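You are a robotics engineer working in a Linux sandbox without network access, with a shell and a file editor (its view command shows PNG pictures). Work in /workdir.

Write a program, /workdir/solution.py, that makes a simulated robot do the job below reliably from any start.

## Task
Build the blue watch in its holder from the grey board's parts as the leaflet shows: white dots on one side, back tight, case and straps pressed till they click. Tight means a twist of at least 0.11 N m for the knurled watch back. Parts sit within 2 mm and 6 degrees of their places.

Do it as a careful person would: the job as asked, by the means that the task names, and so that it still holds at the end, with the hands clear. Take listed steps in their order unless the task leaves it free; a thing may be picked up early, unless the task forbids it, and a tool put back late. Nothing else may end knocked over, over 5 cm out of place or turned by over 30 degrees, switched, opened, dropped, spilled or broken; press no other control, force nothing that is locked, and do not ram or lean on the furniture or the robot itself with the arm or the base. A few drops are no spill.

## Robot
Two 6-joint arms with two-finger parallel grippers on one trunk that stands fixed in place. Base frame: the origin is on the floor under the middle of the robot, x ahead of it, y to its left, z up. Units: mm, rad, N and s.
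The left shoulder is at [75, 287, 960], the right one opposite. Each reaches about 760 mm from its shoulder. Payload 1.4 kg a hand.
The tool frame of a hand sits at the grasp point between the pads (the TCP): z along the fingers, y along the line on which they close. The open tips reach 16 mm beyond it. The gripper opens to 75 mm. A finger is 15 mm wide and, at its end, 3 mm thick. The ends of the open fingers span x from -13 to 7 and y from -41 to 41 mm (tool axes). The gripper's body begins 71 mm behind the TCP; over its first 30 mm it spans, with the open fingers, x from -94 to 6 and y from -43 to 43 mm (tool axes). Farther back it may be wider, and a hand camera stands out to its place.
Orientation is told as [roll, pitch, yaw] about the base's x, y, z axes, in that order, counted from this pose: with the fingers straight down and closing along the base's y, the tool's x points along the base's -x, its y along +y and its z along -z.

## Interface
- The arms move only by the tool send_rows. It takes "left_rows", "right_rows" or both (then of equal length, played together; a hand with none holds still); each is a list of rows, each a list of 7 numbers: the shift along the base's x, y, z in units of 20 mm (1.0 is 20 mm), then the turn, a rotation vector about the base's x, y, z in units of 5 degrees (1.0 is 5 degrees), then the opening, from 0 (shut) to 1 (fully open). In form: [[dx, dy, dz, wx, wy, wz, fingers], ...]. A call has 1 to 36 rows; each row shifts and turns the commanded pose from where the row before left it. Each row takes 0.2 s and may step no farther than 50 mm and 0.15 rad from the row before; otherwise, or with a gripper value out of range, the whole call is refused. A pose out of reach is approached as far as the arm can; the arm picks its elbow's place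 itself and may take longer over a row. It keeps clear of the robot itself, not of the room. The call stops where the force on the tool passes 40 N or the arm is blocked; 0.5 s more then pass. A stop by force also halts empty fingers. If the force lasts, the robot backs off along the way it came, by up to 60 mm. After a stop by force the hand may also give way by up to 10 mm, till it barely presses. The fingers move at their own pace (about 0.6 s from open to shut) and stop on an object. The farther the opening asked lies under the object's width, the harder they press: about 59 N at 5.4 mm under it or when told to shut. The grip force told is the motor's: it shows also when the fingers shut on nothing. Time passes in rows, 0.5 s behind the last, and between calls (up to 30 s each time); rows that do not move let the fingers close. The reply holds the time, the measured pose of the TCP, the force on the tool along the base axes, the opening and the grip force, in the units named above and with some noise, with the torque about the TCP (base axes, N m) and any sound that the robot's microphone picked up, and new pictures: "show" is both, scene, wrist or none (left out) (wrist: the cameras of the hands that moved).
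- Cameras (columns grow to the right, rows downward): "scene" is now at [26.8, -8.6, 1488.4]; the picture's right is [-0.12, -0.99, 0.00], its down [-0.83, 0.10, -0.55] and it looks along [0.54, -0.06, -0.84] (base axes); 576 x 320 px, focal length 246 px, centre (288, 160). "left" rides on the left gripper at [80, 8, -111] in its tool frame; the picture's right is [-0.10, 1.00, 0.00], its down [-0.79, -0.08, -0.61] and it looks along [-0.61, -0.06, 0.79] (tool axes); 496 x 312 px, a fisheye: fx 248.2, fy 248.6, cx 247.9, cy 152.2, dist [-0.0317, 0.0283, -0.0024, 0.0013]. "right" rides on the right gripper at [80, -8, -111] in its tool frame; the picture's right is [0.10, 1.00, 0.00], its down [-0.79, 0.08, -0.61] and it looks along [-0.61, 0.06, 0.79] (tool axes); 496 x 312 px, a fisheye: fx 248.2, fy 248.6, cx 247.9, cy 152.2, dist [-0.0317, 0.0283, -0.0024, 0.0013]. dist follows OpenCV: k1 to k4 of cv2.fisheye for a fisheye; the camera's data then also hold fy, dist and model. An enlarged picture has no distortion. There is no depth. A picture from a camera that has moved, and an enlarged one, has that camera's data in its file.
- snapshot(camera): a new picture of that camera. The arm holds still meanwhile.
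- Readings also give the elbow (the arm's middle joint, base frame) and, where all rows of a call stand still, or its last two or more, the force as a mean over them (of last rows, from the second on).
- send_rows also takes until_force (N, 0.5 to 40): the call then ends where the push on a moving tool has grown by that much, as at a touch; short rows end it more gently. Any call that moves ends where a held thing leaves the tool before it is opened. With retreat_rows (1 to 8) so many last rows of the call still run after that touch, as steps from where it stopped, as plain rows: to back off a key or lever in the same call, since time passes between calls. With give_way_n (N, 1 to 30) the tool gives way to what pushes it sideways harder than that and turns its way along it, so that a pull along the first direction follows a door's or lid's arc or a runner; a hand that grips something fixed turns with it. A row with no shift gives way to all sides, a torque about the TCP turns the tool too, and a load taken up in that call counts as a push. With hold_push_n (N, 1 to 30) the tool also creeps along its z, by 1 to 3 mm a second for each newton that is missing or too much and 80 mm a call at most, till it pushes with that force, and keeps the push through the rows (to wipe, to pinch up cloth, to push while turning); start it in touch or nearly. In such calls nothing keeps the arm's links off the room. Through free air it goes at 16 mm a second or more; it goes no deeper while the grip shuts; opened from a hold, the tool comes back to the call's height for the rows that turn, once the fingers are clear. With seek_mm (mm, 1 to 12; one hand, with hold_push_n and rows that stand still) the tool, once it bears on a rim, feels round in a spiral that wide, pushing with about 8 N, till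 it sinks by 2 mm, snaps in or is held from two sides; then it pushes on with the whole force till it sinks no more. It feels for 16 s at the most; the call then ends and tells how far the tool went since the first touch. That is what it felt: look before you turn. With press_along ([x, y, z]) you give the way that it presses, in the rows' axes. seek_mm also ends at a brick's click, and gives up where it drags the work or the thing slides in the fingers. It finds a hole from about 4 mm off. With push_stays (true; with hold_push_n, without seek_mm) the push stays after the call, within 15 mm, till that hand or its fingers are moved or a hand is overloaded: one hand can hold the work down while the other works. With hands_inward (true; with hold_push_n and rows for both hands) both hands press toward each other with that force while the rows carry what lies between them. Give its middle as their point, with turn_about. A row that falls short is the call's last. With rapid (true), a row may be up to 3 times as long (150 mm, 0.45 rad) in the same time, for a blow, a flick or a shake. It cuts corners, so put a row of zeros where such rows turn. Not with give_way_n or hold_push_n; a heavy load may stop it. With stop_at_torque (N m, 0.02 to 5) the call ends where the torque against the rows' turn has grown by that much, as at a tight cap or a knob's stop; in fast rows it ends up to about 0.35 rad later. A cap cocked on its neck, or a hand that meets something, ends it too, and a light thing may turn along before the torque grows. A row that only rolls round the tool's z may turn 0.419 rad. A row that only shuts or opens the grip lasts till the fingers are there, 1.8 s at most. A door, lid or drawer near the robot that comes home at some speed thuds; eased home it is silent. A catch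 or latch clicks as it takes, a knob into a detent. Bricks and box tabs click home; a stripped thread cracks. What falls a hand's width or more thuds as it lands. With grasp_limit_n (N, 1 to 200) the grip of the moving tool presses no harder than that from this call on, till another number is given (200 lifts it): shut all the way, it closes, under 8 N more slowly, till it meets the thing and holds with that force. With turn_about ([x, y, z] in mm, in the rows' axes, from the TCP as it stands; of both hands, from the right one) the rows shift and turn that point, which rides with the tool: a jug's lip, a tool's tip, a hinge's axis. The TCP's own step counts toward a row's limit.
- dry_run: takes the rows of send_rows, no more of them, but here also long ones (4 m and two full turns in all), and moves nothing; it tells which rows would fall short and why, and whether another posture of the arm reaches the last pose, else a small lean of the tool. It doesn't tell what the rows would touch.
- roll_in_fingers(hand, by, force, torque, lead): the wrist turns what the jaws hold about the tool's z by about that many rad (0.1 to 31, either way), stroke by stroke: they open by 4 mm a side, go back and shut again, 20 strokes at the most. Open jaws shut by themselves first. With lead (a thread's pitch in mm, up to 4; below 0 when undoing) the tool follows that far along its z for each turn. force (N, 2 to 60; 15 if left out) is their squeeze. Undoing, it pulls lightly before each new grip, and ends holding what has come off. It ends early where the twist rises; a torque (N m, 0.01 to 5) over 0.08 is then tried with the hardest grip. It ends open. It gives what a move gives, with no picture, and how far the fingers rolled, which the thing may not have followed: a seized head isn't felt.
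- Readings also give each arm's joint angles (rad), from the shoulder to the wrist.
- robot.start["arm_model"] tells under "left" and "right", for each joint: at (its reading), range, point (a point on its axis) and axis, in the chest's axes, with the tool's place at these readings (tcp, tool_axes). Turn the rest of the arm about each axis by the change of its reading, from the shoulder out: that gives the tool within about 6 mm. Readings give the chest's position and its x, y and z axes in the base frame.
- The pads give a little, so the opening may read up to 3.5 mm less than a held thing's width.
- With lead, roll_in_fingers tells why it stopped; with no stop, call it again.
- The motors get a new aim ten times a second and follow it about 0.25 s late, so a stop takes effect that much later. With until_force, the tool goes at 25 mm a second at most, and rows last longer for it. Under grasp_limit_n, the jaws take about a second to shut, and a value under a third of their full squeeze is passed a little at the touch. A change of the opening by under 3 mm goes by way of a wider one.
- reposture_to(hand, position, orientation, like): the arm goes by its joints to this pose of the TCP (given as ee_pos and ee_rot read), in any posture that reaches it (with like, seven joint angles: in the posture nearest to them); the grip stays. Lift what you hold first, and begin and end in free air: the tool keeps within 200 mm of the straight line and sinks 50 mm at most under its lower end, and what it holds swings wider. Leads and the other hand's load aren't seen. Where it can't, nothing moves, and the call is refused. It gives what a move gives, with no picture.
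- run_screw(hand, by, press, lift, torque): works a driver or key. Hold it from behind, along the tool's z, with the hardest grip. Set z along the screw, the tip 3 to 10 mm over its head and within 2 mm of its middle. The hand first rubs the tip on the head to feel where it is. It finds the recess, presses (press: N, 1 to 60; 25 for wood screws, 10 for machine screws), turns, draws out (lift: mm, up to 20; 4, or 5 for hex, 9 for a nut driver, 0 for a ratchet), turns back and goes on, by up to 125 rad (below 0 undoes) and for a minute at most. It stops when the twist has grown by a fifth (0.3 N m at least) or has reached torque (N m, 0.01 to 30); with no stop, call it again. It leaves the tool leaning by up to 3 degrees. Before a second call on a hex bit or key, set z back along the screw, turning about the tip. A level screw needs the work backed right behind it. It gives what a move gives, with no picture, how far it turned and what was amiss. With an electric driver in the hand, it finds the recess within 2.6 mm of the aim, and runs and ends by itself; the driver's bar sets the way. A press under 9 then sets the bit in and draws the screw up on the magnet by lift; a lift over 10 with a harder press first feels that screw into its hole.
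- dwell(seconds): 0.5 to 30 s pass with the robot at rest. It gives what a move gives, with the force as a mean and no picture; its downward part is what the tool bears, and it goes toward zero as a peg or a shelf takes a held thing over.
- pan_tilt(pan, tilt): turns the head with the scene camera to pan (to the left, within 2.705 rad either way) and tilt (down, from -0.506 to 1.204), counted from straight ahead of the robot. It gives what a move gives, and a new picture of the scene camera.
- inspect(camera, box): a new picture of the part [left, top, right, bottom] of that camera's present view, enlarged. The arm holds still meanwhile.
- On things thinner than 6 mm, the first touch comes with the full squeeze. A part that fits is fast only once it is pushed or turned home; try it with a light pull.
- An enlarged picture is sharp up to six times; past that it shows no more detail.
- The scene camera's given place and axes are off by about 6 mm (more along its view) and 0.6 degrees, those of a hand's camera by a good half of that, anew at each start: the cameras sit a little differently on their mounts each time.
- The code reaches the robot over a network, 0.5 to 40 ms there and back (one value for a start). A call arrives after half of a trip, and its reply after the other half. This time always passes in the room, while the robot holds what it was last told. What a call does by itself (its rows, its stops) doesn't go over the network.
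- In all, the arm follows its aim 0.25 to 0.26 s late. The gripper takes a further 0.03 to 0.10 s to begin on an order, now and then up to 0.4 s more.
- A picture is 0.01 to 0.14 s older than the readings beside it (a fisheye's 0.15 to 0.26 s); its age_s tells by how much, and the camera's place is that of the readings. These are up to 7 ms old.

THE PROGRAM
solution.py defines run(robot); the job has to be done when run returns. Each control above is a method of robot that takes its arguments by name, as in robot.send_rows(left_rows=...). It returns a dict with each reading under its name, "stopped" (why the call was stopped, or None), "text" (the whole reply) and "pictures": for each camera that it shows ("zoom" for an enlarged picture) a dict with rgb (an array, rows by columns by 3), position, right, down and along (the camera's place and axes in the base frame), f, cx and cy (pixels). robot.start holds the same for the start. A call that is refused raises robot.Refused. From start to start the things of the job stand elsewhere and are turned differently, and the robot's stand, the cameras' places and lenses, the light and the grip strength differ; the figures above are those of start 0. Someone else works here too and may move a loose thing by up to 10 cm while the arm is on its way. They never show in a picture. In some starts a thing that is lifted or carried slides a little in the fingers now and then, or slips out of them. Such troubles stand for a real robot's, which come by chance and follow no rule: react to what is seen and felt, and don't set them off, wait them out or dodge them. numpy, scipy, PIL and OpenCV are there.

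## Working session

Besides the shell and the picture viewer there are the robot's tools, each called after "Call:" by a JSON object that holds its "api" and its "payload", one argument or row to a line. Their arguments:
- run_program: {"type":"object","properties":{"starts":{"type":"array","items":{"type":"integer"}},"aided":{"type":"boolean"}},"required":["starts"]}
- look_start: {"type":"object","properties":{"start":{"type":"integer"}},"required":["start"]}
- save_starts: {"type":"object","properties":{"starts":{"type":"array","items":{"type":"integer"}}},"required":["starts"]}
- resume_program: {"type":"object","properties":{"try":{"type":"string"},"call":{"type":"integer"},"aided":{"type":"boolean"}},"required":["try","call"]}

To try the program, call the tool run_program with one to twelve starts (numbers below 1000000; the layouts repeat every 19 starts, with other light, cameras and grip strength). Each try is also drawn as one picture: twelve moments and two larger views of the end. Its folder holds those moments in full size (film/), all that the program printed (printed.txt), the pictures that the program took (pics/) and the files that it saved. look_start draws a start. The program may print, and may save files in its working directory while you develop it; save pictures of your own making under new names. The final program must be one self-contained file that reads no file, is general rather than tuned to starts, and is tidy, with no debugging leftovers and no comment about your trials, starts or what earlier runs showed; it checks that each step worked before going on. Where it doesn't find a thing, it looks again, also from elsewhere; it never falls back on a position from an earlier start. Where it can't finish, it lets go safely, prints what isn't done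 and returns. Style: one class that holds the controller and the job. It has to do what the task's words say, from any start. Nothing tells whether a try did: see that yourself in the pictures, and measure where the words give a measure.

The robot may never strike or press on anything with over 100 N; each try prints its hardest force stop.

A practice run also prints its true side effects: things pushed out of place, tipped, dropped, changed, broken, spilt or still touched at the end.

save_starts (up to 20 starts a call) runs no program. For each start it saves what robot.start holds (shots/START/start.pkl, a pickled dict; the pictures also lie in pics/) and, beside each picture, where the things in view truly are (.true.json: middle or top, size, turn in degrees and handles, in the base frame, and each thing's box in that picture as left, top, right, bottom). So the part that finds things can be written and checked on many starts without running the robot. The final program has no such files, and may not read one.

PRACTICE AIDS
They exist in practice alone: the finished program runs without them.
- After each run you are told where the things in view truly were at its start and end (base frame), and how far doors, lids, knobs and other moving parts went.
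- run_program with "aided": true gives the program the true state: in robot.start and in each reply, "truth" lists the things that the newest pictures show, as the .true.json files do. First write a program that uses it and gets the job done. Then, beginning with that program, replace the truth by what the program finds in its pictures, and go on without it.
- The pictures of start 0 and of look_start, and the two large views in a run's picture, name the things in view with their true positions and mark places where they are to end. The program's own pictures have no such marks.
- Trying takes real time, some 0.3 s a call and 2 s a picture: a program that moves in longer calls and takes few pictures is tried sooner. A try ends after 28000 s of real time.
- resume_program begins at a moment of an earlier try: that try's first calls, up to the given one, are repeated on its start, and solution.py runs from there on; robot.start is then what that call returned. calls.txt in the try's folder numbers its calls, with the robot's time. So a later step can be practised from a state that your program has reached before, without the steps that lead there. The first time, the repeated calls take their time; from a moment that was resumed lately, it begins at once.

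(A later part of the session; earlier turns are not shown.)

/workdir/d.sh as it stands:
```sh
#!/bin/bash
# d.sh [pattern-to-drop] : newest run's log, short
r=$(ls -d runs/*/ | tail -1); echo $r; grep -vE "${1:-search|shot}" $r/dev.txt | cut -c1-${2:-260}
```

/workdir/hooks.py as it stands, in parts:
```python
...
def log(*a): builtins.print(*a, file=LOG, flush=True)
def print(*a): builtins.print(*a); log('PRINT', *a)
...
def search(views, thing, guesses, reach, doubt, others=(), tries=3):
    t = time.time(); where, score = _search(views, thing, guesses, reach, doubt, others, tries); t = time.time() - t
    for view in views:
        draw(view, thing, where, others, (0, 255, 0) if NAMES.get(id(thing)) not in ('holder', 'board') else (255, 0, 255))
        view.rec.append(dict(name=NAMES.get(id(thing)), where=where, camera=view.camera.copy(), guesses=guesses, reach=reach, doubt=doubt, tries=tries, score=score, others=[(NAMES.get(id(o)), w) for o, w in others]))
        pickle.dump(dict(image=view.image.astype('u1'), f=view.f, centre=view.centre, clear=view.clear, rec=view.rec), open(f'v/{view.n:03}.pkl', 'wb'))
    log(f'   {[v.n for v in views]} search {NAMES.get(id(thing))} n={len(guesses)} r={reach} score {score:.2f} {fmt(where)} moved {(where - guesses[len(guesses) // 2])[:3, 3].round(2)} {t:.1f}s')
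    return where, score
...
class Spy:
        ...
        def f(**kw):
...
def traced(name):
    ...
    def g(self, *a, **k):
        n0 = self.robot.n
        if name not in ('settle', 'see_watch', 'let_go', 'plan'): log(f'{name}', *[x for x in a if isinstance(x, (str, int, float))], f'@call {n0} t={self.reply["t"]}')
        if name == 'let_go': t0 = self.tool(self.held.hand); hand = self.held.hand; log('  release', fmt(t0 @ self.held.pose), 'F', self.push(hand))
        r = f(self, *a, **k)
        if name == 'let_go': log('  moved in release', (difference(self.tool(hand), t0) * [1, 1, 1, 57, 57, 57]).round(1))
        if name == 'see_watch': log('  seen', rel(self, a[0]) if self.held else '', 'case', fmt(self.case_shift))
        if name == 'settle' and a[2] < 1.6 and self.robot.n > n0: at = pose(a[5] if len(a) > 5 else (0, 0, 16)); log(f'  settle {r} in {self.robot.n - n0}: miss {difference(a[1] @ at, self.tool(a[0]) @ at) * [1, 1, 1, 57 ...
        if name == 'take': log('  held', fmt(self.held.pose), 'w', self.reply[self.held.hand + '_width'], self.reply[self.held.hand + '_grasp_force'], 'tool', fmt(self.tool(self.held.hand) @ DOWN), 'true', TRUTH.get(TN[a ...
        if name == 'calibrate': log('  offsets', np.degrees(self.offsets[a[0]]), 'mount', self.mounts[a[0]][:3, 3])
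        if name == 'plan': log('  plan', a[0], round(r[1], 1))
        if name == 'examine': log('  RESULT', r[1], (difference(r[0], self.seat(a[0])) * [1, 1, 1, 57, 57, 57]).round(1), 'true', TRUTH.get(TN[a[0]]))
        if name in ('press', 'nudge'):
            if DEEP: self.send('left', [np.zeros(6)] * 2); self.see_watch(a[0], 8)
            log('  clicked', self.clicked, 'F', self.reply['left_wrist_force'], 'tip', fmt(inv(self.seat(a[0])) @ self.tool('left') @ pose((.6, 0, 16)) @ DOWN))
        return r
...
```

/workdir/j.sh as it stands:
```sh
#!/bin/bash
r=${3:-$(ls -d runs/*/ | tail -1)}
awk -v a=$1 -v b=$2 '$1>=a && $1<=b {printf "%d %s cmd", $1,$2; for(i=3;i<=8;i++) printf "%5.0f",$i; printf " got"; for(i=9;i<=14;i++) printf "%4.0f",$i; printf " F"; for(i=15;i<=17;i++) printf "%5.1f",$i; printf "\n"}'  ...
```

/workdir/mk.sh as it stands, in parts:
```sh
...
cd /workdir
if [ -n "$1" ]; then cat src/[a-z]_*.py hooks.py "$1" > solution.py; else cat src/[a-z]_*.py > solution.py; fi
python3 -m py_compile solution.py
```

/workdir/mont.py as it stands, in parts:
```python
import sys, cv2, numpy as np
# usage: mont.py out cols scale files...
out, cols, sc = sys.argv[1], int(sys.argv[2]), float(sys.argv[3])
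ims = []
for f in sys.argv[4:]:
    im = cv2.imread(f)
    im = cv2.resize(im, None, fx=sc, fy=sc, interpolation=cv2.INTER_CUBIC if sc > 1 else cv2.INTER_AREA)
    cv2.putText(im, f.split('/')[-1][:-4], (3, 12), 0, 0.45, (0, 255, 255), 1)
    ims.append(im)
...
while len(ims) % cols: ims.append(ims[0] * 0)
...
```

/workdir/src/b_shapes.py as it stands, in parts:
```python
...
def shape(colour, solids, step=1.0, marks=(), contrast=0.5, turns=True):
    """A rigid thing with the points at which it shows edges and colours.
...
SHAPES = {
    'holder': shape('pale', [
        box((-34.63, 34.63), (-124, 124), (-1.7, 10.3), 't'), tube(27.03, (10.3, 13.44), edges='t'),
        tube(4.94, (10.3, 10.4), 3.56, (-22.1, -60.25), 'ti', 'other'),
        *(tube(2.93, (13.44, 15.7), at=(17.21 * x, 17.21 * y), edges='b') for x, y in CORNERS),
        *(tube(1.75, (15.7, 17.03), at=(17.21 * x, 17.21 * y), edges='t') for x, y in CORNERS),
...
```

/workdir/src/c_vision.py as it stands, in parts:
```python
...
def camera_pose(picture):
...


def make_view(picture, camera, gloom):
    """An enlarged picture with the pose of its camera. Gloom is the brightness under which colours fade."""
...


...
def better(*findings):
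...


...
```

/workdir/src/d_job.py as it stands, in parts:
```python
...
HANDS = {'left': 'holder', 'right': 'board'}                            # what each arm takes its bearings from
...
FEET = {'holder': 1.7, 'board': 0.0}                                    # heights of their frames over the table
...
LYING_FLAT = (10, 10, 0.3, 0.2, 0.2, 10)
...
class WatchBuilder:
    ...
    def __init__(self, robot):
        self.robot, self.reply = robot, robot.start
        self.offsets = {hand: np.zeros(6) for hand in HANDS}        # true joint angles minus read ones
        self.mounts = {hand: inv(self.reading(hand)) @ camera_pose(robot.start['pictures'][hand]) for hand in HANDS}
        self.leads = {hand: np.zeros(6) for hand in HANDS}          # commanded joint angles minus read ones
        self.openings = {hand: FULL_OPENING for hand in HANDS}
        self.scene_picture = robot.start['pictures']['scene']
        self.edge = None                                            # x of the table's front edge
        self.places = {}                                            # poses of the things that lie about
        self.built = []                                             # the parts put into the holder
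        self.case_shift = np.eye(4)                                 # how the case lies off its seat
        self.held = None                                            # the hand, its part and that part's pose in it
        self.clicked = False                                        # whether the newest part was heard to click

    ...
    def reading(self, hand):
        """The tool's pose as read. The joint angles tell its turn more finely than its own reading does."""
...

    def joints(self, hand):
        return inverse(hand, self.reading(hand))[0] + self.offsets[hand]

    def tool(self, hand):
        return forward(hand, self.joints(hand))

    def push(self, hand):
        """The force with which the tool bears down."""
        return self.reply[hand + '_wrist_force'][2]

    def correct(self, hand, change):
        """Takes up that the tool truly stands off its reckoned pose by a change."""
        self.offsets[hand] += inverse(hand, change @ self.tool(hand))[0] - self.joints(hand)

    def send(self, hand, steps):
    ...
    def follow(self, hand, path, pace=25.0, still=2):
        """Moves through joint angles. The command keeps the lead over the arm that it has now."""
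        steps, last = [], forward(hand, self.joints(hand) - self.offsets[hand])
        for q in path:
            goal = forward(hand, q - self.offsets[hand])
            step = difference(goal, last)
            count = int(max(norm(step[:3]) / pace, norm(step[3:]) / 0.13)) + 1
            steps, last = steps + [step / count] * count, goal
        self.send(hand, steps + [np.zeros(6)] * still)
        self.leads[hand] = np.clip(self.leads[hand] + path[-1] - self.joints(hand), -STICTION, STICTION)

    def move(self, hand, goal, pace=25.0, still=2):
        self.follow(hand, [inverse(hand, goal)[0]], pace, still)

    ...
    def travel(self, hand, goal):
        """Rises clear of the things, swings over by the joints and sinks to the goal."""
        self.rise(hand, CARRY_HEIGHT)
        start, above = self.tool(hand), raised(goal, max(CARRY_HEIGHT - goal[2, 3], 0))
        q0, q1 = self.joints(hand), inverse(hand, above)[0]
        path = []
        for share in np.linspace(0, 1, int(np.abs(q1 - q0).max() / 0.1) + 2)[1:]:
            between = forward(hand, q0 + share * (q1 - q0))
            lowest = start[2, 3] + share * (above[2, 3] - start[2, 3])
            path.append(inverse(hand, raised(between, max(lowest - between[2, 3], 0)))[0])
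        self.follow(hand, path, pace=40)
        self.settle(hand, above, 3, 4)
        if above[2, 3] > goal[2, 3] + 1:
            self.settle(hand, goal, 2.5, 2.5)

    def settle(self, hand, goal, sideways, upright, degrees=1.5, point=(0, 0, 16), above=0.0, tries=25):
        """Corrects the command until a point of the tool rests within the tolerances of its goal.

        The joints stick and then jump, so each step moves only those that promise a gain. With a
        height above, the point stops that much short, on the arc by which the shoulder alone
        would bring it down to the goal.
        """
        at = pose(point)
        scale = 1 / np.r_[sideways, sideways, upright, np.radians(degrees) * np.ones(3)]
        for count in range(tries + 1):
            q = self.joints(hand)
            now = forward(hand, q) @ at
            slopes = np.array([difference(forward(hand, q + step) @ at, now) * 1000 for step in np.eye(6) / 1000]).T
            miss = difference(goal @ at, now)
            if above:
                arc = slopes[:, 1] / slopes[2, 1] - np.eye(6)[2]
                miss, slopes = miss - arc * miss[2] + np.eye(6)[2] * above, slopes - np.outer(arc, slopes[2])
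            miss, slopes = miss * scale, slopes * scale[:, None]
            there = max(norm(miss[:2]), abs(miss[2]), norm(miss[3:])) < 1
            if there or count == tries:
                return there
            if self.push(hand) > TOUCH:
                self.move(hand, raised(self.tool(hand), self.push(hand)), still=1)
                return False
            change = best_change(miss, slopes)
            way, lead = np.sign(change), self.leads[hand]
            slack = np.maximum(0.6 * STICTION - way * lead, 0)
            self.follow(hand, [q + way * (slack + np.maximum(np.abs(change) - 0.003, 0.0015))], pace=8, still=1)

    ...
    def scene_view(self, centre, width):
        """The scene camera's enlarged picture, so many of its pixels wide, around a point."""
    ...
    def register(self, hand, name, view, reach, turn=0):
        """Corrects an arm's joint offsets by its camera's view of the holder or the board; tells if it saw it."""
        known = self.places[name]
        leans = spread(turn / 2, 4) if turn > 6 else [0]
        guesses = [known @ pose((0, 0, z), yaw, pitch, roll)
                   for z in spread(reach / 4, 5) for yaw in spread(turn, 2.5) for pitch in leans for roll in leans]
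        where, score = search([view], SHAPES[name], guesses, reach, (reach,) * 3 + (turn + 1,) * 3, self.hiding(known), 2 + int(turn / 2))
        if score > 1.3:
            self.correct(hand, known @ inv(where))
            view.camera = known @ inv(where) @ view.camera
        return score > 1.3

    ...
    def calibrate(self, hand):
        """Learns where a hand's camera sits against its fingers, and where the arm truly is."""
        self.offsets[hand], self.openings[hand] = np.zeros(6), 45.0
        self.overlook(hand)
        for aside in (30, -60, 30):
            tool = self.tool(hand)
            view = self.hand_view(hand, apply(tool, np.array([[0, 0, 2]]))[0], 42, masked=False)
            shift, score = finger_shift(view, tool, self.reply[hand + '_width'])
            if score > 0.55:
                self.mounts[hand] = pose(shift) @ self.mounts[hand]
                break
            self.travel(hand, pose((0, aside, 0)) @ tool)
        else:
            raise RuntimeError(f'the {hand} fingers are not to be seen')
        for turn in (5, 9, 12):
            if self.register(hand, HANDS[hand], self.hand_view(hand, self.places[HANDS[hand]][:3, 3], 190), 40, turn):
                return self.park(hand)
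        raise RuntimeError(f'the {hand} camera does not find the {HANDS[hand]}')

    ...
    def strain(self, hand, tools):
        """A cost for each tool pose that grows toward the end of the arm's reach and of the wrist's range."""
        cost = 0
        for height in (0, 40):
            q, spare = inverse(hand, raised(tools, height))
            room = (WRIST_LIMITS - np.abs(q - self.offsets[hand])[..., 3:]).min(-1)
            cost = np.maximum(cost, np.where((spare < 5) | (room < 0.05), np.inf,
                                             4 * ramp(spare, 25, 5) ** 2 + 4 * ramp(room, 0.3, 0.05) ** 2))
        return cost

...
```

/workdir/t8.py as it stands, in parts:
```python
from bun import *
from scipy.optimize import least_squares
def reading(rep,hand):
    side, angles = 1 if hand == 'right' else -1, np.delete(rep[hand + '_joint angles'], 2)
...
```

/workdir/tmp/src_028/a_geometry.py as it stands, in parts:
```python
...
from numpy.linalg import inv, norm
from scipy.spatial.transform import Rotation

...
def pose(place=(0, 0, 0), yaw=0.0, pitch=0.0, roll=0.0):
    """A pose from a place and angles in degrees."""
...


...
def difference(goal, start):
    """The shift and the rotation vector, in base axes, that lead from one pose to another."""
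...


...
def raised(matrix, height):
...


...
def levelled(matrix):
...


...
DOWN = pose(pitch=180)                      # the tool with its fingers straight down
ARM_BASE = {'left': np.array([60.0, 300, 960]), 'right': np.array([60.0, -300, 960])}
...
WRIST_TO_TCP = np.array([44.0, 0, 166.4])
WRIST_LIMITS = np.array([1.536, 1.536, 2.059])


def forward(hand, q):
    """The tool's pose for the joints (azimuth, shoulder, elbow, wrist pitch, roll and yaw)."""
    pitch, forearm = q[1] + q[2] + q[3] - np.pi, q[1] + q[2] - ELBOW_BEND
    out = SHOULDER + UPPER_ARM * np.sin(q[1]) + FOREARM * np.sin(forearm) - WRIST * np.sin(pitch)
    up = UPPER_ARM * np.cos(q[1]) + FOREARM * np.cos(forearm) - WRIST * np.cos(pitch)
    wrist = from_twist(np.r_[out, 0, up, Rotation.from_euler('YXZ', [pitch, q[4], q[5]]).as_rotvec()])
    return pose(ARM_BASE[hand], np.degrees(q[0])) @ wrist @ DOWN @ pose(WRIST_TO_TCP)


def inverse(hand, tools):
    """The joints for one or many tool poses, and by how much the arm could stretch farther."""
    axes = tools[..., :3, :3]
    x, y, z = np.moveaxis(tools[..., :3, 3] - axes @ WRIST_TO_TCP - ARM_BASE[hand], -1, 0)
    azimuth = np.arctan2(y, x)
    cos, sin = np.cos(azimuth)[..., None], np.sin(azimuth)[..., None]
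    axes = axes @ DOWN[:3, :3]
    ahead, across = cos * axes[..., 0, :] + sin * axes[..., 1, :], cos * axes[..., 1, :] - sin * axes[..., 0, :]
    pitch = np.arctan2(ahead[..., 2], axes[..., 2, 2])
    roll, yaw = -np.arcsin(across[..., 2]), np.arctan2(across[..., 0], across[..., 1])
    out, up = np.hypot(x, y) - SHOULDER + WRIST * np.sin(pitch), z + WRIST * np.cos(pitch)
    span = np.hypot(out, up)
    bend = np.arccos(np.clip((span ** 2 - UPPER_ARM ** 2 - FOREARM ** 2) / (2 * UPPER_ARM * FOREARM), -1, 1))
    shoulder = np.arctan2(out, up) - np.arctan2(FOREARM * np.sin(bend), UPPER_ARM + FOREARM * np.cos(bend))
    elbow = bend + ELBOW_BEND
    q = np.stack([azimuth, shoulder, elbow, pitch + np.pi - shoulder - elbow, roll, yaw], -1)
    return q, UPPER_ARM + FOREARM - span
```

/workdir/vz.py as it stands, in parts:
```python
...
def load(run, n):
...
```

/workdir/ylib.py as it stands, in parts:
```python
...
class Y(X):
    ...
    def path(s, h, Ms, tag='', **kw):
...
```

```bash
cd /workdir && cp -r src tmp/src_ctx5 && python3 - <<'E'
import re
def sub(path, old, new, n=1):
    s=open(path).read(); assert s.count(old)>=1, old; assert n==0 or s.count(old)==n, (old, s.count(old)); open(path,'w').write(s.replace(old,new))
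A='src/a_geometry.py'; D='src/d_job.py'
sub(A,'from scipy.spatial','from scipy.optimize import least_squares\nfrom scipy.spatial')
sub(A,'''WRIST_LIMITS = np.array([1.536, 1.536, 2.059])


def forward(hand, q):
    """The tool's pose for the joints (azimuth, shoulder, elbow, wrist pitch, roll and yaw)."""
''','''WRIST_LIMITS = np.array([1.536, 1.536, 2.059])

# How a tool stands off its readings: a shift, its lean about and across the arm's direction,
# and an offset of the last joint.
NO_ERROR = np.zeros(6)


def leant(hand, tools, lean):
    """Tool poses leant about their TCP, by angles about and across the direction in which the arm reaches."""
    ahead = (tools[..., :3, 3] - ARM_BASE[hand]) * (1, 1, 0)
    turns = (lean[0] * ahead + lean[1] * np.cross((0, 0, 1), ahead)) / norm(ahead, axis=-1, keepdims=True)
    tools = tools.copy()
    tools[..., :3, :3] = Rotation.from_rotvec(turns.reshape(-1, 3)).as_matrix().reshape(*turns.shape, 3) @ tools[..., :3, :3]
    return tools


def forward(hand, q, error=NO_ERROR):
    """The tool's pose for the joints (azimuth, shoulder, elbow, wrist pitch, roll and yaw)."""
''')
sub(A,'''[pitch, q[4], q[5]]).as_rotvec()])
    return pose(ARM_BASE[hand], np.degrees(q[0])) @ wrist @ DOWN @ pose(WRIST_TO_TCP)


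def inverse(hand, tools):
    """The joints for one or many tool poses, and by how much the arm could stretch farther."""
''','''[pitch, q[4], q[5] + error[5]]).as_rotvec()])
    tool = pose(ARM_BASE[hand], np.degrees(q[0])) @ wrist @ DOWN @ pose(WRIST_TO_TCP)
    return pose(error[:3]) @ leant(hand, tool, error[3:5])


def inverse(hand, tools, error=NO_ERROR):
    """The joints for one or many tool poses, and by how much the arm could stretch farther."""
    tools = leant(hand, pose(-error[:3]) @ tools, -error[3:5])
''')
sub(A,'elbow, roll, yaw], -1)','elbow, roll, yaw - error[5]], -1)')
sub(D,"self.offsets = {hand: np.zeros(6) for hand in HANDS}        # true joint angles minus read ones","self.errors = {hand: NO_ERROR for hand in HANDS}            # how each tool stands off its readings")
sub(D,'''        return inverse(hand, self.reading(hand))[0] + self.offsets[hand]

    def tool(self, hand):
        return forward(hand, self.joints(hand))
''','''        return inverse(hand, self.reading(hand))[0]

    def joints_for(self, hand, tool):
        return inverse(hand, tool, self.errors[hand])[0]

    def tool(self, hand, q=None):
        """The tool's true pose as reckoned, now or at other joint angles."""
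        return forward(hand, self.joints(hand) if q is None else q, self.errors[hand])
''')
sub(D,'''        self.offsets[hand] += inverse(hand, change @ self.tool(hand))[0] - self.joints(hand)
''','''        q, true = self.joints(hand), change @ self.tool(hand)
        self.errors[hand] = least_squares(lambda error: difference(true, forward(hand, q, error)), self.errors[hand], method='lm').x
''')
sub(D,"forward(hand, self.joints(hand) - self.offsets[hand])","forward(hand, self.joints(hand))")
sub(D,"forward(hand, q - self.offsets[hand])","forward(hand, q)")
sub(D,"[inverse(hand, goal)[0]]","[self.joints_for(hand, goal)]")
sub(D,"inverse(hand, above)[0]","self.joints_for(hand, above)")
sub(D,"between = forward(hand, q0 + share * (q1 - q0))","between = self.tool(hand, q0 + share * (q1 - q0))")
sub(D,"path.append(inverse(hand, raised(between, max(lowest - between[2, 3], 0)))[0])","path.append(self.joints_for(hand, raised(between, max(lowest - between[2, 3], 0))))")
sub(D,"now = forward(hand, q) @ at","now = self.tool(hand) @ at")
sub(D,"difference(forward(hand, q + step) @ at, now)","difference(self.tool(hand, q + step) @ at, now)")
sub(D,"Corrects an arm's joint offsets by","Corrects an arm's reckoned pose by")
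sub(D,"self.offsets[hand], self.openings[hand] = np.zeros(6), 45.0","self.errors[hand], self.openings[hand] = NO_ERROR, 45.0")
sub(D,"q, spare = inverse(hand, raised(tools, height))","q, spare = inverse(hand, raised(tools, height), self.errors[hand])")
sub(D,"np.abs(q - self.offsets[hand])[..., 3:]","np.abs(q[..., 3:])")
sub('hooks.py',"log('  offsets', np.degrees(self.offsets[a[0]]),","log('  errors', self.errors[a[0]] * [1, 1, 1, 57.3, 57.3, 57.3],")
E
grep -n offsets src/*.py hooks.py
cat > tmp/t10.py <<'E'
import sys; sys.path.insert(0,'/workdir')
from vz import *
e=np.array([3,-4,5,.05,-.07,.06]); q=np.array([.3,.7,1.6,.9,.1,-1.2])
T=forward('left',q,e); print(inverse('left',T,e)[0]-q, inverse('left',np.array([[T,T]]*3),e)[0].shape)
t=time.time(); s=least_squares(lambda x: difference(T,forward('left',q,x)),NO_ERROR,method='lm'); print(s.x-e,time.time()-t)
t=time.time(); [forward('left',q,e) for _ in range(100)]; print((time.time()-t)*10,'ms')
exec(open('src/d_job.py').read())
for st in (0,1,3,4,5,6):
    L=pickle.load(open(f'runs/015_start{st}/log.pkl','rb'))
    tr=[x for x in L if x['tag']=='truth'][0]; 
    p=[x for x in L if x['tag']=='holder'][0]['pic']; v=make_view(p,camera_pose(p),15)
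    c={0:(460,160),1:(410,160),3:(460,160),4:(410,210),5:(460,110),6:(410,60)}[st]
    w,s=search([v],SHAPES['holder'],[pose((*c,781.7),y) for y in (-3,0,3)],20,LYING_FLAT)
    print(st,round(p['f']),w[:3,3].round(1),round(s,2),[round(search([v],SHAPES['holder'],[w@pose(yaw=y)],4,LYING_FLAT,tries=1)[1],2) for y in (0,180)])
E
python3 tmp/t10.py
```

```text
[ 0. -0.  0. -0. -0. -0.] (3, 2, 6)
[-0.  0. -0.  0. -0. -0.] 0.03153824806213379
0.4726099967956543 ms
0 738 [472.1 172.6 781.9] 2.04 [np.float64(2.04), np.float64(1.67)]
1 647 [406.1 154.7 781.9] 1.89 [np.float64(1.88), np.float64(1.73)]
3 795 [455.7 160.7 781.9] 2.1 [np.float64(2.1), np.float64(1.73)]
4 690 [413.5 209.9 782. ] 2.06 [np.float64(2.06), np.float64(1.75)]
5 623 [462.3 118.5 781.8] 1.91 [np.float64(1.91), np.float64(1.68)]
6 774 [407.6  58.1 781.9] 1.92 [np.float64(1.92), np.float64(1.61)]
```

```bash
cd /workdir && cat > ed.py <<'E'
def sub(path, old, new, n=1):
    path={'A':'src/a_geometry.py','B':'src/b_shapes.py','C':'src/c_vision.py','D':'src/d_job.py'}.get(path,path)
    s=open(path).read(); assert s.count(old)>=1, old; assert n==0 or s.count(old)==n, (old, s.count(old)); open(path,'w').write(s.replace(old,new))
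E
python3 - <<'E'
from ed import sub
sub('D','''            found = {name: search(views, SHAPES[name], [pose(centre + (0, 0, foot), yaw) for yaw in range(0, 360, 6)],
                                  (200, 400), LYING_FLAT, tries=4) for name, foot in FEET.items()}
''','''            found = {}
            for name, foot in FEET.items():
                guesses = [pose(centre + (0, 0, foot), yaw) for yaw in range(0, 360, 6)]
                rough = levelled(search(views, SHAPES[name], guesses, (200, 400), LYING_FLAT, tries=4)[0])
                close = [self.scene_view(rough[:3, 3], SHAPES[name].high[0] + 80)]
                found[name] = better(*(search(close, SHAPES[name], [rough @ pose(yaw=yaw)], 6, LYING_FLAT, tries=1)
                                       for yaw in (0, 180)))
''')
E
./mk.sh x7.py
```

```text
(no output)
```

Call:
{"api": "run_program", "payload": {
  "starts": [1],
  "aided": true
}}

```text
start 1: the program crashed; ended at 80 s after 49 calls; force stops 0; side effects: wa bezel is still touched; picture: runs/033_start1/film.png
truly, at the start (base frame, mm): orange bezel middle [510.0, -34.0, 797.0], turned -89.0 degrees; round display board middle [514.0, -204.0, 798.0], turned -89.0 degrees; yellow retaining ring middle [443.0, -36.0, 797.0], turned -89.0 degrees; blue watch case middle [405.0, -383.0, 786.0], turned -21.0 degrees; knurled watch back middle [445.0, -111.0, 798.0], turned -89.0 degrees; buckle strap middle [447.0, -195.0, 797.0], turned -89.0 degrees; holed strap middle [396.0, -149.0, 797.0], turned 91.0 degrees; watch holder middle [410.0, 160.0, 793.0], turned -90.0 degrees; watch kit board middle [457.0, -121.0, 787.0], turned -89.0 degrees; watch leaflet middle [592.0, 276.0, 913.0], turned -96.0 degrees
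truly, at the end (base frame, mm): orange bezel middle [412.0, 169.0, 815.0], turned -150.0 degrees; round display board middle [514.0, -204.0, 798.0], turned -89.0 degrees; yellow retaining ring middle [443.0, -36.0, 797.0], turned -89.0 degrees; blue watch case middle [405.0, -383.0, 786.0], turned -21.0 degrees; knurled watch back middle [445.0, -111.0, 798.0], turned -89.0 degrees; buckle strap middle [447.0, -195.0, 797.0], turned -89.0 degrees; holed strap middle [396.0, -149.0, 797.0], turned 91.0 degrees; watch holder middle [391.0, 169.0, 793.0], turned -94.0 degrees; watch leaflet middle [602.0, 250.0, 913.0], turned -87.0 degrees; watch kit board middle [457.0, -121.0, 787.0], turned -89.0 degrees; antistatic brush middle [669.0, -75.0, 786.0], turned 0.0 degrees; circuit board middle [640.0, -150.0, 790.0], turned -90.0 degrees; open watch head middle [640.0, -150.0, 789.0], turned -90.0 degrees; circuit board middle [635.0, -205.0, 790.0], turned -55.0 degrees; open watch head middle [635.0, -205.0, 789.0], turned -90.0 degrees; bottom gift box middle [834.0, 60.0, 807.0], turned -94.0 degrees
truly, parts that move: test jig power switch slides from 0 (shut) to 12 (open) mm: 0 at the start, 0 to 0 on the way, 0 at the end; first part of the holed strap turns from -40 (shut) to 40 (open) degrees: 0.3 at the start, 0.3 to 0.3 on the way, 0.3 at the end
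Traceback (most recent call last):
  File "solution.py", line 1276, in run
    for n in PARTS: b.mount(n)
                    ~~~~~~~^^^
  File "solution.py", line 1135, in mount
    self.drop_in(name)
    ~~~~~~~~~~~~^^^^^^
  File "solution.py", line 1240, in g
    r = f(self, *a, **k)
  File "solution.py", line 1053, in drop_in
    self.see_watch(name, 15)
    ~~~~~~~~~~~~~~^^^^^^^^^^
  File "solution.py", line 1240, in g
    r = f(self, *a, **k)
  File "solution.py", line 908, in see_watch
    raise RuntimeError('the holder is not where it was')
RuntimeError: the holder is not where it was
```

```bash
cd /workdir && ./d.sh xxx; cat runs/033_start1/calls.txt | cut -c1-150 | tail -52; cat runs/033_start1/printed.txt | head
```

```text
runs/033_start1/
survey @call 0 t=0.0
   [1] search holder n=60 r=(200, 400) score 1.75 [406.   154.76 781.95] rpy[  -0.1    0.2 -179.6] moved [-114.    154.76    0.25] 4.6s
   [2] search holder n=1 r=6 score 1.81 [405.89 154.8  781.97] rpy[  -0.    -0.1 -179.6] moved [-0.11  0.04  0.02] 0.2s
   [2] search holder n=1 r=6 score 2.13 [405.89 154.81 781.97] rpy[-0.   0.1  0.4] moved [-0.11  0.05  0.02] 0.2s
   [1] search board n=60 r=(200, 400) score 1.93 [ 455.25 -126.57  780.21] rpy[-0.2 -0.1  1.5] moved [ -64.75 -126.57    0.21] 2.8s
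   [3] search board n=1 r=6 score 1.95 [ 454.96 -126.38  780.37] rpy[-0.2 -0.   1.5] moved [-0.29  0.19  0.16] 0.1s
   [3] search board n=1 r=6 score 1.58 [ 454.99 -126.38  780.38] rpy[   0.2    0.1 -178.5] moved [-0.26  0.19  0.17] 0.1s
   [1] search leaflet n=13 r=(100, 200) score 1.44 [495.26 284.25 781.16] rpy[ -0.1 -56.2  -5.4] moved [-0.64 39.44 -0.81] 0.6s
calibrate left @call 6 t=7.7
   fingers [-1.5  -0.41 -0.24] 0.85
   [4] search holder n=25 r=40 score 2.16 [408.45 165.16 775.32] rpy[ 1.3  2.6 -3.4] moved [ 2.55 10.35 -6.65] 1.9s
  errors [-7.25 -7.64  4.7   0.67 -3.69  4.04] mount [  78.98    6.94 -108.25]
calibrate right @call 12 t=27.4
   fingers [-6.7   2.82  4.49] 0.86
   [5] search board n=25 r=40 score 2.05 [ 459.14 -110.38  782.54] rpy[ 1.8 -1.3  2. ] moved [ 4.19 16.    2.16] 0.8s
  errors [ -1.74 -12.1   -0.14  -1.36   1.85  -0.55] mount [  72.94   -5.69 -105.84]
   [6] search bezel n=1 r=8 score 1.83 [507.31 -39.44 794.36] rpy[-0.  -0.   1.5] moved [-0.97  0.56 -0.02] 0.1s
   [6] search display n=1 r=8 score 1.83 [ 512.97 -209.9   794.39] rpy[-0.  -0.  -4.9] moved [0.38 0.04 0.02] 0.1s
   [6] search ring n=1 r=8 score 1.60 [442.05 -40.97 794.37] rpy[-0.   0.   1.5] moved [ 0.74  0.73 -0.01] 0.1s
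   [6] search back n=1 r=8 score 1.77 [ 442.62 -116.66  794.36] rpy[0.  0.  1.5] moved [-0.59  0.01 -0.02] 0.0s
   [6] search buckle strap n=1 r=8 score 1.72 [ 444.35 -166.55  794.34] rpy[0.  0.  1.2] moved [ 0.37  0.12 -0.03] 0.0s
   [6] search holed strap n=1 r=8 score 1.95 [ 391.97 -107.96  794.41] rpy[-0.1  0.   1.7] moved [-0.5  -0.    0.04] 0.0s
spot case @call 18 t=37.1
   [7] search case n=36 r=(155, 290) score 1.59 [ 402.32 -389.47  783.38] rpy[-0.   0.  69.4] moved [ -42.64 -263.09    0.  ] 1.5s
  plan left 5.4
take left bezel @call 19 t=37.1
  plan left 5.4
   [8] search bezel n=5 r=25 score 1.93 [507.75 -38.15 791.05] rpy[ 0.3 -0.3  1.5] moved [ 0.43  1.29 -3.31] 0.6s
  plan left 4.9
   [9] search bezel n=1 r=8 score 1.53 [513.87 -44.65 795.61] rpy[-1.1 -1.   1.5] moved [ 6.12 -6.5   1.25] 0.4s
  settle True in 2: miss [ 0.01  0.09  1.59  0.93 -0.38  0.44] F 0.2
  settle True in 7: miss [ 0.17 -0.32  0.13  0.72 -0.54 -0.36] F 0.6
  held [ 4.96  0.   17.69] rpy[-155.    1.   90.] w 40.3 53.7 tool [522.08 -51.02 865.99] rpy[ -1.6 -29.1 -27.6] true (42, [519.0, -42.0, 850.0], -89.0, 4)
drop_in bezel @call 42 t=68.8
   [10] search holder n=3 r=15 score 0.51 [406.53 166.34 783.  ] rpy[-0.1  0.3  0. ] moved [ 0.64 11.53  1.03] 0.7s
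1 4.0 s send_rows
2 6.5 s send_rows
3 7.7 s pan_tilt
4 7.7 s inspect
5 12.4 s inspect
6 15.8 s inspect
7 19.9 s send_rows
8 20.8 s send_rows
9 20.9 s inspect
10 21.2 s inspect
11 26.4 s send_rows
12 27.4 s send_rows
13 31.1 s send_rows
14 31.2 s inspect
15 31.5 s inspect
16 36.1 s send_rows
17 37.1 s send_rows
18 37.1 s inspect
19 37.6 s inspect
20 45.6 s send_rows
21 45.7 s inspect
22 48.1 s send_rows
23 49.0 s send_rows
24 50.2 s send_rows
25 51.6 s send_rows
26 52.7 s send_rows
27 53.7 s send_rows
28 54.6 s send_rows
29 55.6 s send_rows
30 55.6 s inspect
31 57.3 s send_rows
32 58.2 s send_rows
33 59.2 s send_rows
34 60.1 s send_rows
35 61.1 s send_rows
36 62.1 s send_rows
37 63.0 s send_rows
38 64.0 s send_rows
39 64.9 s send_rows
40 66.3 s send_rows
41 67.6 s send_rows
42 68.8 s send_rows
43 72.9 s send_rows
44 74.9 s send_rows
45 77.1 s send_rows
46 78.0 s send_rows
47 79.2 s send_rows
48 80.2 s send_rows
49 80.2 s inspect
Traceback (most recent call last):
  File "solution.py", line 1276, in run
    for n in PARTS: b.mount(n)
                    ~~~~~~~^^^
  File "solution.py", line 1135, in mount
    self.drop_in(name)
```

View /workdir/runs/033_start1/film.png

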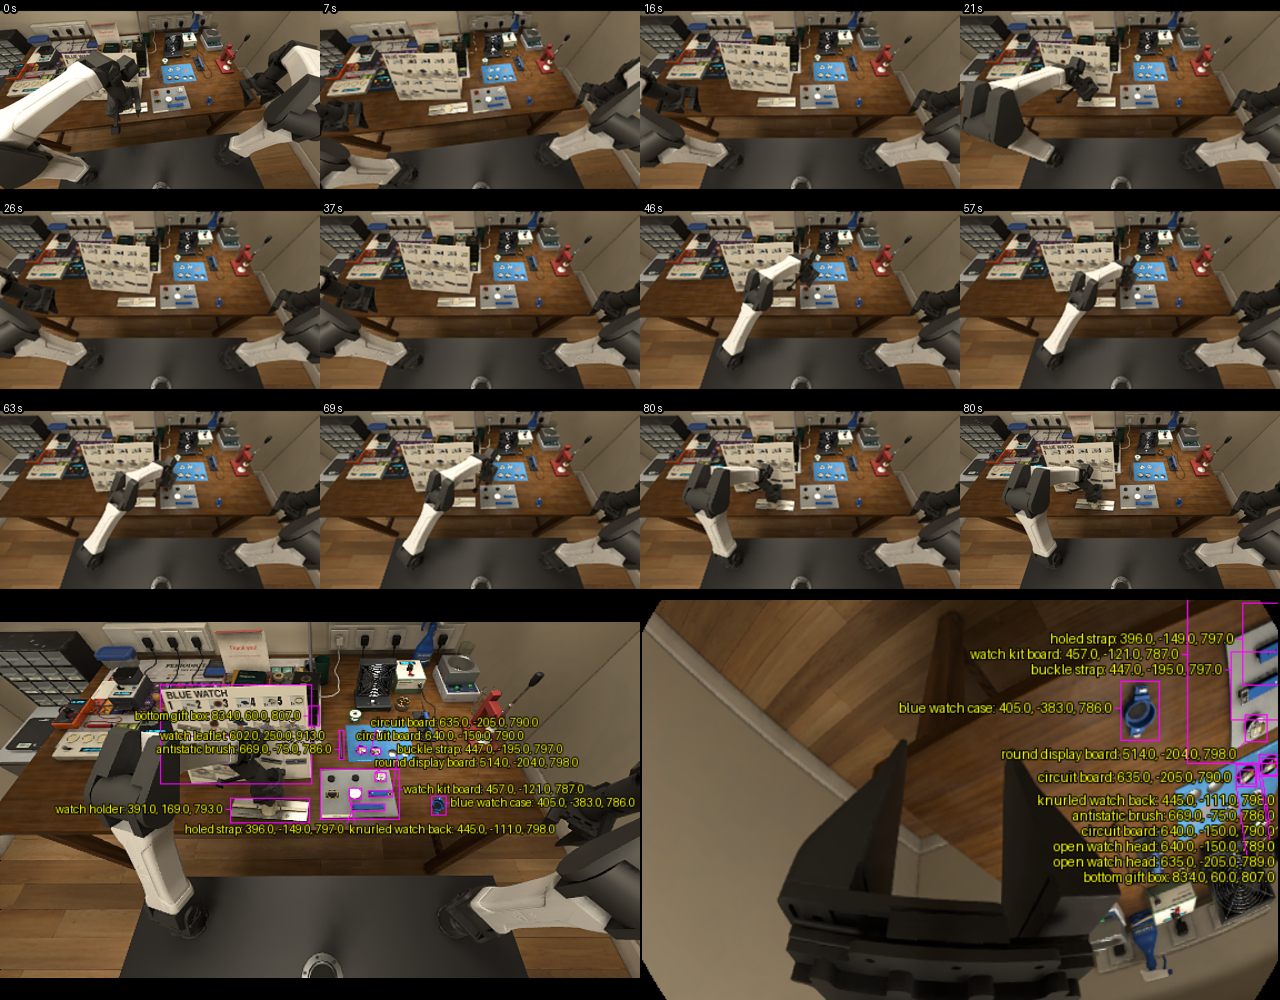

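```bash
cd /workdir && ls runs/033_start1/film runs/033_start1/ && python3 - <<'E'
import cv2,glob,numpy as np
fs=sorted(glob.glob('runs/033_start1/film/*'))
ims=[cv2.imread(f) for f in fs]; print([(f.split('/')[-1],i.shape) for f,i in zip(fs,ims)])
sel=[i for f,i in zip(fs,ims) if i.shape==ims[0].shape]
h,w=sel[0].shape[:2]
c=[cv2.resize(i[int(.12*h):int(.7*h),int(.2*w):int(.68*w)],None,fx=1.4,fy=1.4,interpolation=cv2.INTER_CUBIC) for i in sel[2:11]]
cv2.imwrite('/tmp/m.png',np.vstack([np.hstack(c[k:k+3]) for k in (0,3,6)]))
E
./j.sh 42 48
```

```text
runs/033_start1/:
calls.txt
dev.txt
film
film.png
joints.txt
pics
printed.txt
solution.py
v

runs/033_start1/film:
00_0s.png
01_7s.png
02_16s.png
03_21s.png
04_26s.png
05_37s.png
06_46s.png
07_57s.png
08_63s.png
09_69s.png
10_80s.png
11_80s.png
[('00_0s.png', (400, 640, 3)), ('01_7s.png', (400, 640, 3)), ('02_16s.png', (400, 640, 3)), ('03_21s.png', (400, 640, 3)), ('04_26s.png', (400, 640, 3)), ('05_37s.png', (400, 640, 3)), ('06_46s.png', (400, 640, 3)), ('07_57s.png', (400, 640, 3)), ('08_63s.png', (400, 640, 3)), ('09_69s.png', (400, 640, 3)), ('10_80s.png', (400, 640, 3)), ('11_80s.png', (400, 640, 3))]
42 l cmd    0  -38    8  -17   -0   -0 got  -2 -36 -72  -9   2   0 F  0.8  0.2 -0.7
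43 l cmd  350 -783 1501 -325 -464-1398 got 330-7651468-518-475-1413 F  3.9 -3.2 -1.0
44 l cmd   15    0  -33  243    7   13 got  30  16   0 398  42  26 F -1.0  0.5 -0.3
45 l cmd   -8  -12  -34 -150  -29  -10 got  -4   0 -40-131 -21 -11 F -1.2  1.1 -0.1
46 l cmd    0   -4   15  -39  -16   -3 got  -0   0   7 -45 -12   0 F -0.7 -0.2  0.7
47 l cmd    0   25   24  -36   -4   -3 got  -2   2  31 -42  -4   0 F  0.3  0.1  1.3
48 l cmd    0    5    0    0    0    0 got  -0   8   4  -2   0  -1 F  0.1  0.5  0.2
```

View /tmp/m.png

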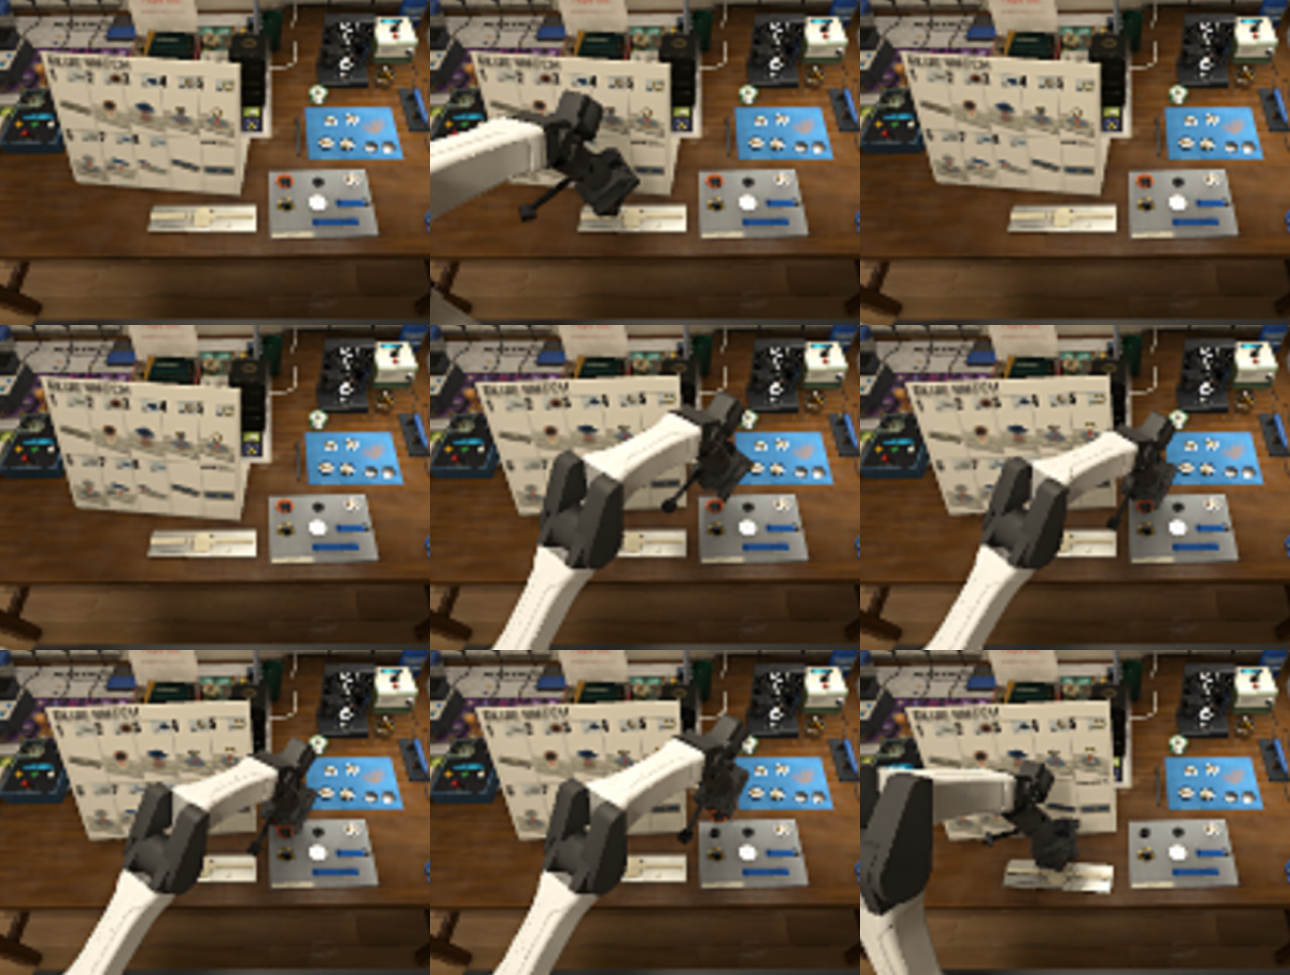

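```bash
cd /workdir && tail -32 runs/033_start1/joints.txt | awk '{print $1,$2,"F",$15,$16,$17,"pos",$18,$19,$20}' | sed -n '1,9p;24,32p'; python3 mont.py /tmp/m.png 2 1 runs/033_start1/v/009.jpg runs/033_start1/v/010.jpg; cat shots/1/pics/*scene*.true.json 2>/dev/null | python3 -c "
import json,sys
d=json.load(sys.stdin)
for t in (d if isinstance(d,list) else d['things']):
    if 'leaflet' in t['name'] or 'holder' in t['name']: print(t)"
```

```text
8 l F -0.4 0.7 1.0 pos 383.6 192.7 901.1
11 l F 0.2 -0.2 -0.1 pos 263.0 513.1 967.5
12 l F 1.1 1.1 -0.4 pos 267.1 512.1 973.4
13 r F -0.6 -0.8 0.4 pos 411.5 -145.4 902.9
16 r F 0.5 -1.0 -0.3 pos 227.2 -519.7 978.6
17 r F 0.9 -2.0 0.9 pos 222.5 -518.0 980.0
20 l F 2.5 -1.1 -0.4 pos 514.4 -29.5 856.2
22 l F -3.2 2.4 0.3 pos 518.6 -25.1 838.0
23 l F -3.6 1.4 0.2 pos 510.8 -22.2 823.2
39 l F -2.9 2.6 0.6 pos 520.5 -32.7 805.5
41 l F 2.9 -2.3 -1.1 pos 514.2 -28.3 816.5
42 l F 0.8 0.2 -0.7 pos 530.9 -40.7 859.2
43 l F 3.9 -3.2 -1.0 pos 457.7 143.0 838.4
44 l F -1.0 0.5 -0.3 pos 368.6 187.8 831.2
45 l F -1.2 1.1 -0.1 pos 412.1 170.7 835.9
46 l F -0.7 -0.2 0.7 pos 419.3 166.2 834.6
47 l F 0.3 0.1 1.3 pos 417.9 165.7 826.9
48 l F 0.1 0.5 0.2 pos 415.8 166.2 823.1
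{'name': 'watch holder', 'centre': [410.0, 160.0, 793.0], 'size': [250.0, 70.0, 24.0], 'yaw': -90.0, 'tilt': 0, 'foot_top_z': [780.0, 805.0], 'box': [214, 164, 266, 187]}
{'name': 'watch leaflet', 'centre': [592.0, 276.0, 913.0], 'size': [420.0, 193.0, 265.0], 'yaw': -96.0, 'tilt': 0, 'foot_top_z': [780.0, 1046.0], 'box': [111, 75, 257, 161]}
```

View /tmp/m.png

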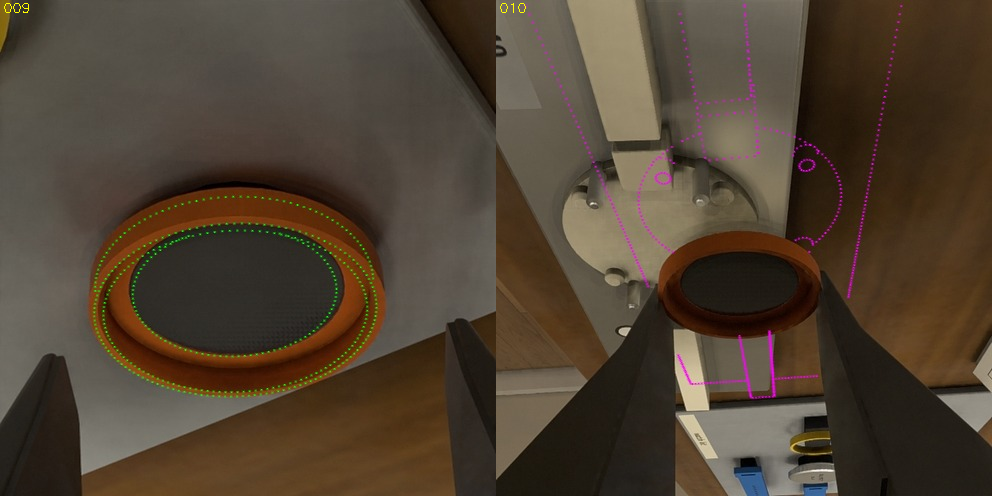

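```bash
cd /workdir && tail -26 runs/033_start1/joints.txt | awk '{printf "%s cmd %5.0f %5.0f %5.0f %5.0f %5.0f %5.0f got %5.0f %5.0f %5.0f %5.0f %5.0f %5.0f F %s %s %s pos %s %s %s\n",$1,$3,$4,$5,$6,$7,$8,$9,$10,$11,$12,$13,$14,$15,$16,$17,$18,$19,$20}'; ls runs/033_start1/pics | head -30
```

```text
20 cmd -1381  1028 -1171  -173    61   629 got -1384  1009 -1145  -187    63   630 F 2.5 -1.1 -0.4 pos 514.4 -29.5 856.2
22 cmd   -10   -11   108   -90   114   249 got    -4    14    44   -52   113   241 F -3.2 2.4 0.3 pos 518.6 -25.1 838.0
23 cmd     0   -28    74   -41   -15     2 got    -1   -32   113   -61    -5     3 F -3.6 1.4 0.2 pos 510.8 -22.2 823.2
24 cmd     0     0   -36    15    -2     0 got    -0    -1   -33     9    -7     0 F -1.4 1.6 0.0 pos 515.1 -26.6 834.2
25 cmd     0     0    64   -64     0     0 got    -0   -14    54   -60     0     2 F 0.3 -0.2 0.1 pos 517.4 -28.5 828.7
26 cmd     0    16     0     2     0     0 got    -0     1    12    -5     2     0 F -0.4 0.5 0.6 pos 515.6 -27.7 823.5
27 cmd     0     0    26   -18     8     0 got    -2    13    21   -16     1     0 F -0.5 1.0 -0.1 pos 513.1 -25.3 811.7
28 cmd     0     0   -25    18     0     0 got     2     8   -33    23     0     0 F -2.8 2.3 0.0 pos 514.5 -26.0 815.7
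29 cmd     0     0   -14    10     0     0 got    -0     7   -26    17     0     0 F -1.8 1.4 0.5 pos 515.7 -26.9 819.3
31 cmd     0    91  -126    50   -15     0 got    -2    61   -80    23    -7     0 F 1.2 -1.0 1.0 pos 519.0 -31.4 808.4
32 cmd     0     0     0   -16     0     3 got    -0    13   -21     4    -3     0 F 0.0 0.2 0.2 pos 520.7 -33.0 808.0
33 cmd     0     0     6    -6     0     0 got    -0    -4     7    -9     0     0 F -0.1 -0.4 0.3 pos 521.2 -33.4 808.3
34 cmd     0     0    17   -11     0     0 got     2    -5    28   -23     0     0 F -4.2 3.1 -0.7 pos 521.3 -32.8 803.6
35 cmd     0     0    -5     8     0     2 got    -2    12   -25    19     2     7 F 0.5 -0.3 0.9 pos 519.9 -33.2 803.4
36 cmd     0     0    -9     6     8     0 got    -0     4    -7     6     3     0 F 0.9 0.6 -1.4 pos 520.3 -32.9 803.8
37 cmd     0     0   -14    12     0    -4 got    -0    10   -29    17     0     0 F -0.2 -0.2 -0.2 pos 521.7 -33.1 805.9
38 cmd     0     0     0    11     0     9 got    -0    -5    12     5     2     5 F -0.2 0.4 0.4 pos 518.7 -31.4 805.1
39 cmd     0     0     0   -12     0    -3 got    -0    -2     2    -8     0     0 F -2.9 2.6 0.6 pos 520.5 -32.7 805.5
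41 cmd     0    33  -184   151     0     0 got    -0    75  -200   171     0     0 F 2.9 -2.3 -1.1 pos 514.2 -28.3 816.5
42 cmd     0   -38     8   -17    -0    -0 got    -2   -36   -72    -9     2     0 F 0.8 0.2 -0.7 pos 530.9 -40.7 859.2
43 cmd   350  -783  1501  -325  -464 -1398 got   330  -765  1468  -518  -475 -1413 F 3.9 -3.2 -1.0 pos 457.7 143.0 838.4
44 cmd    15     0   -33   243     7    13 got    30    16     0   398    42    26 F -1.0 0.5 -0.3 pos 368.6 187.8 831.2
45 cmd    -8   -12   -34  -150   -29   -10 got    -4     0   -40  -131   -21   -11 F -1.2 1.1 -0.1 pos 412.1 170.7 835.9
46 cmd     0    -4    15   -39   -16    -3 got    -0     0     7   -45   -12     0 F -0.7 -0.2 0.7 pos 419.3 166.2 834.6
47 cmd     0    25    24   -36    -4    -3 got    -2     2    31   -42    -4     0 F 0.3 0.1 1.3 pos 417.9 165.7 826.9
48 cmd     0     5     0     0     0     0 got    -0     8     4    -2     0    -1 F 0.1 0.5 0.2 pos 415.8 166.2 823.1
000_left.json
000_left.png
000_right.json
000_right.png
000_scene.json
000_scene.png
004_scene.json
004_scene.png
005_zoom.json
005_zoom.png
006_zoom.json
006_zoom.png
007_zoom.json
007_zoom.png
011_zoom.json
011_zoom.png
013_zoom.json
013_zoom.png
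018_zoom.json
018_zoom.png
019_zoom.json
019_zoom.png
024_zoom.json
024_zoom.png
025_zoom.json
025_zoom.png
028_zoom.json
028_zoom.png
038_zoom.json
038_zoom.png
```

```bash
cd /workdir && cat > solution.py <<'E'
import cv2
def run(robot):
    def show(r):
        print(r['t'], r['left_ee_pos'], r['left_joint angles'], r['left_wrist_force'], [(t['name'], t['centre'], t['yaw'], t['tilt']) for t in r.get('truth') or [] if 'holder' in t['name'] or 'leaflet' in t['name'] or 'bezel' in t['name']])
    show(robot.start)
    r = robot.inspect(camera='scene', box=[170, 90, 350, 190]); cv2.imwrite('a.png', r['pictures']['zoom']['rgb'][:, :, ::-1]); show(r)
    r = robot.snapshot(camera='left'); cv2.imwrite('b.png', r['pictures']['left']['rgb'][:, :, ::-1]); show(r)
    for i in range(3): show(robot.dwell(seconds=1))
E
```

```text
(no output)
```

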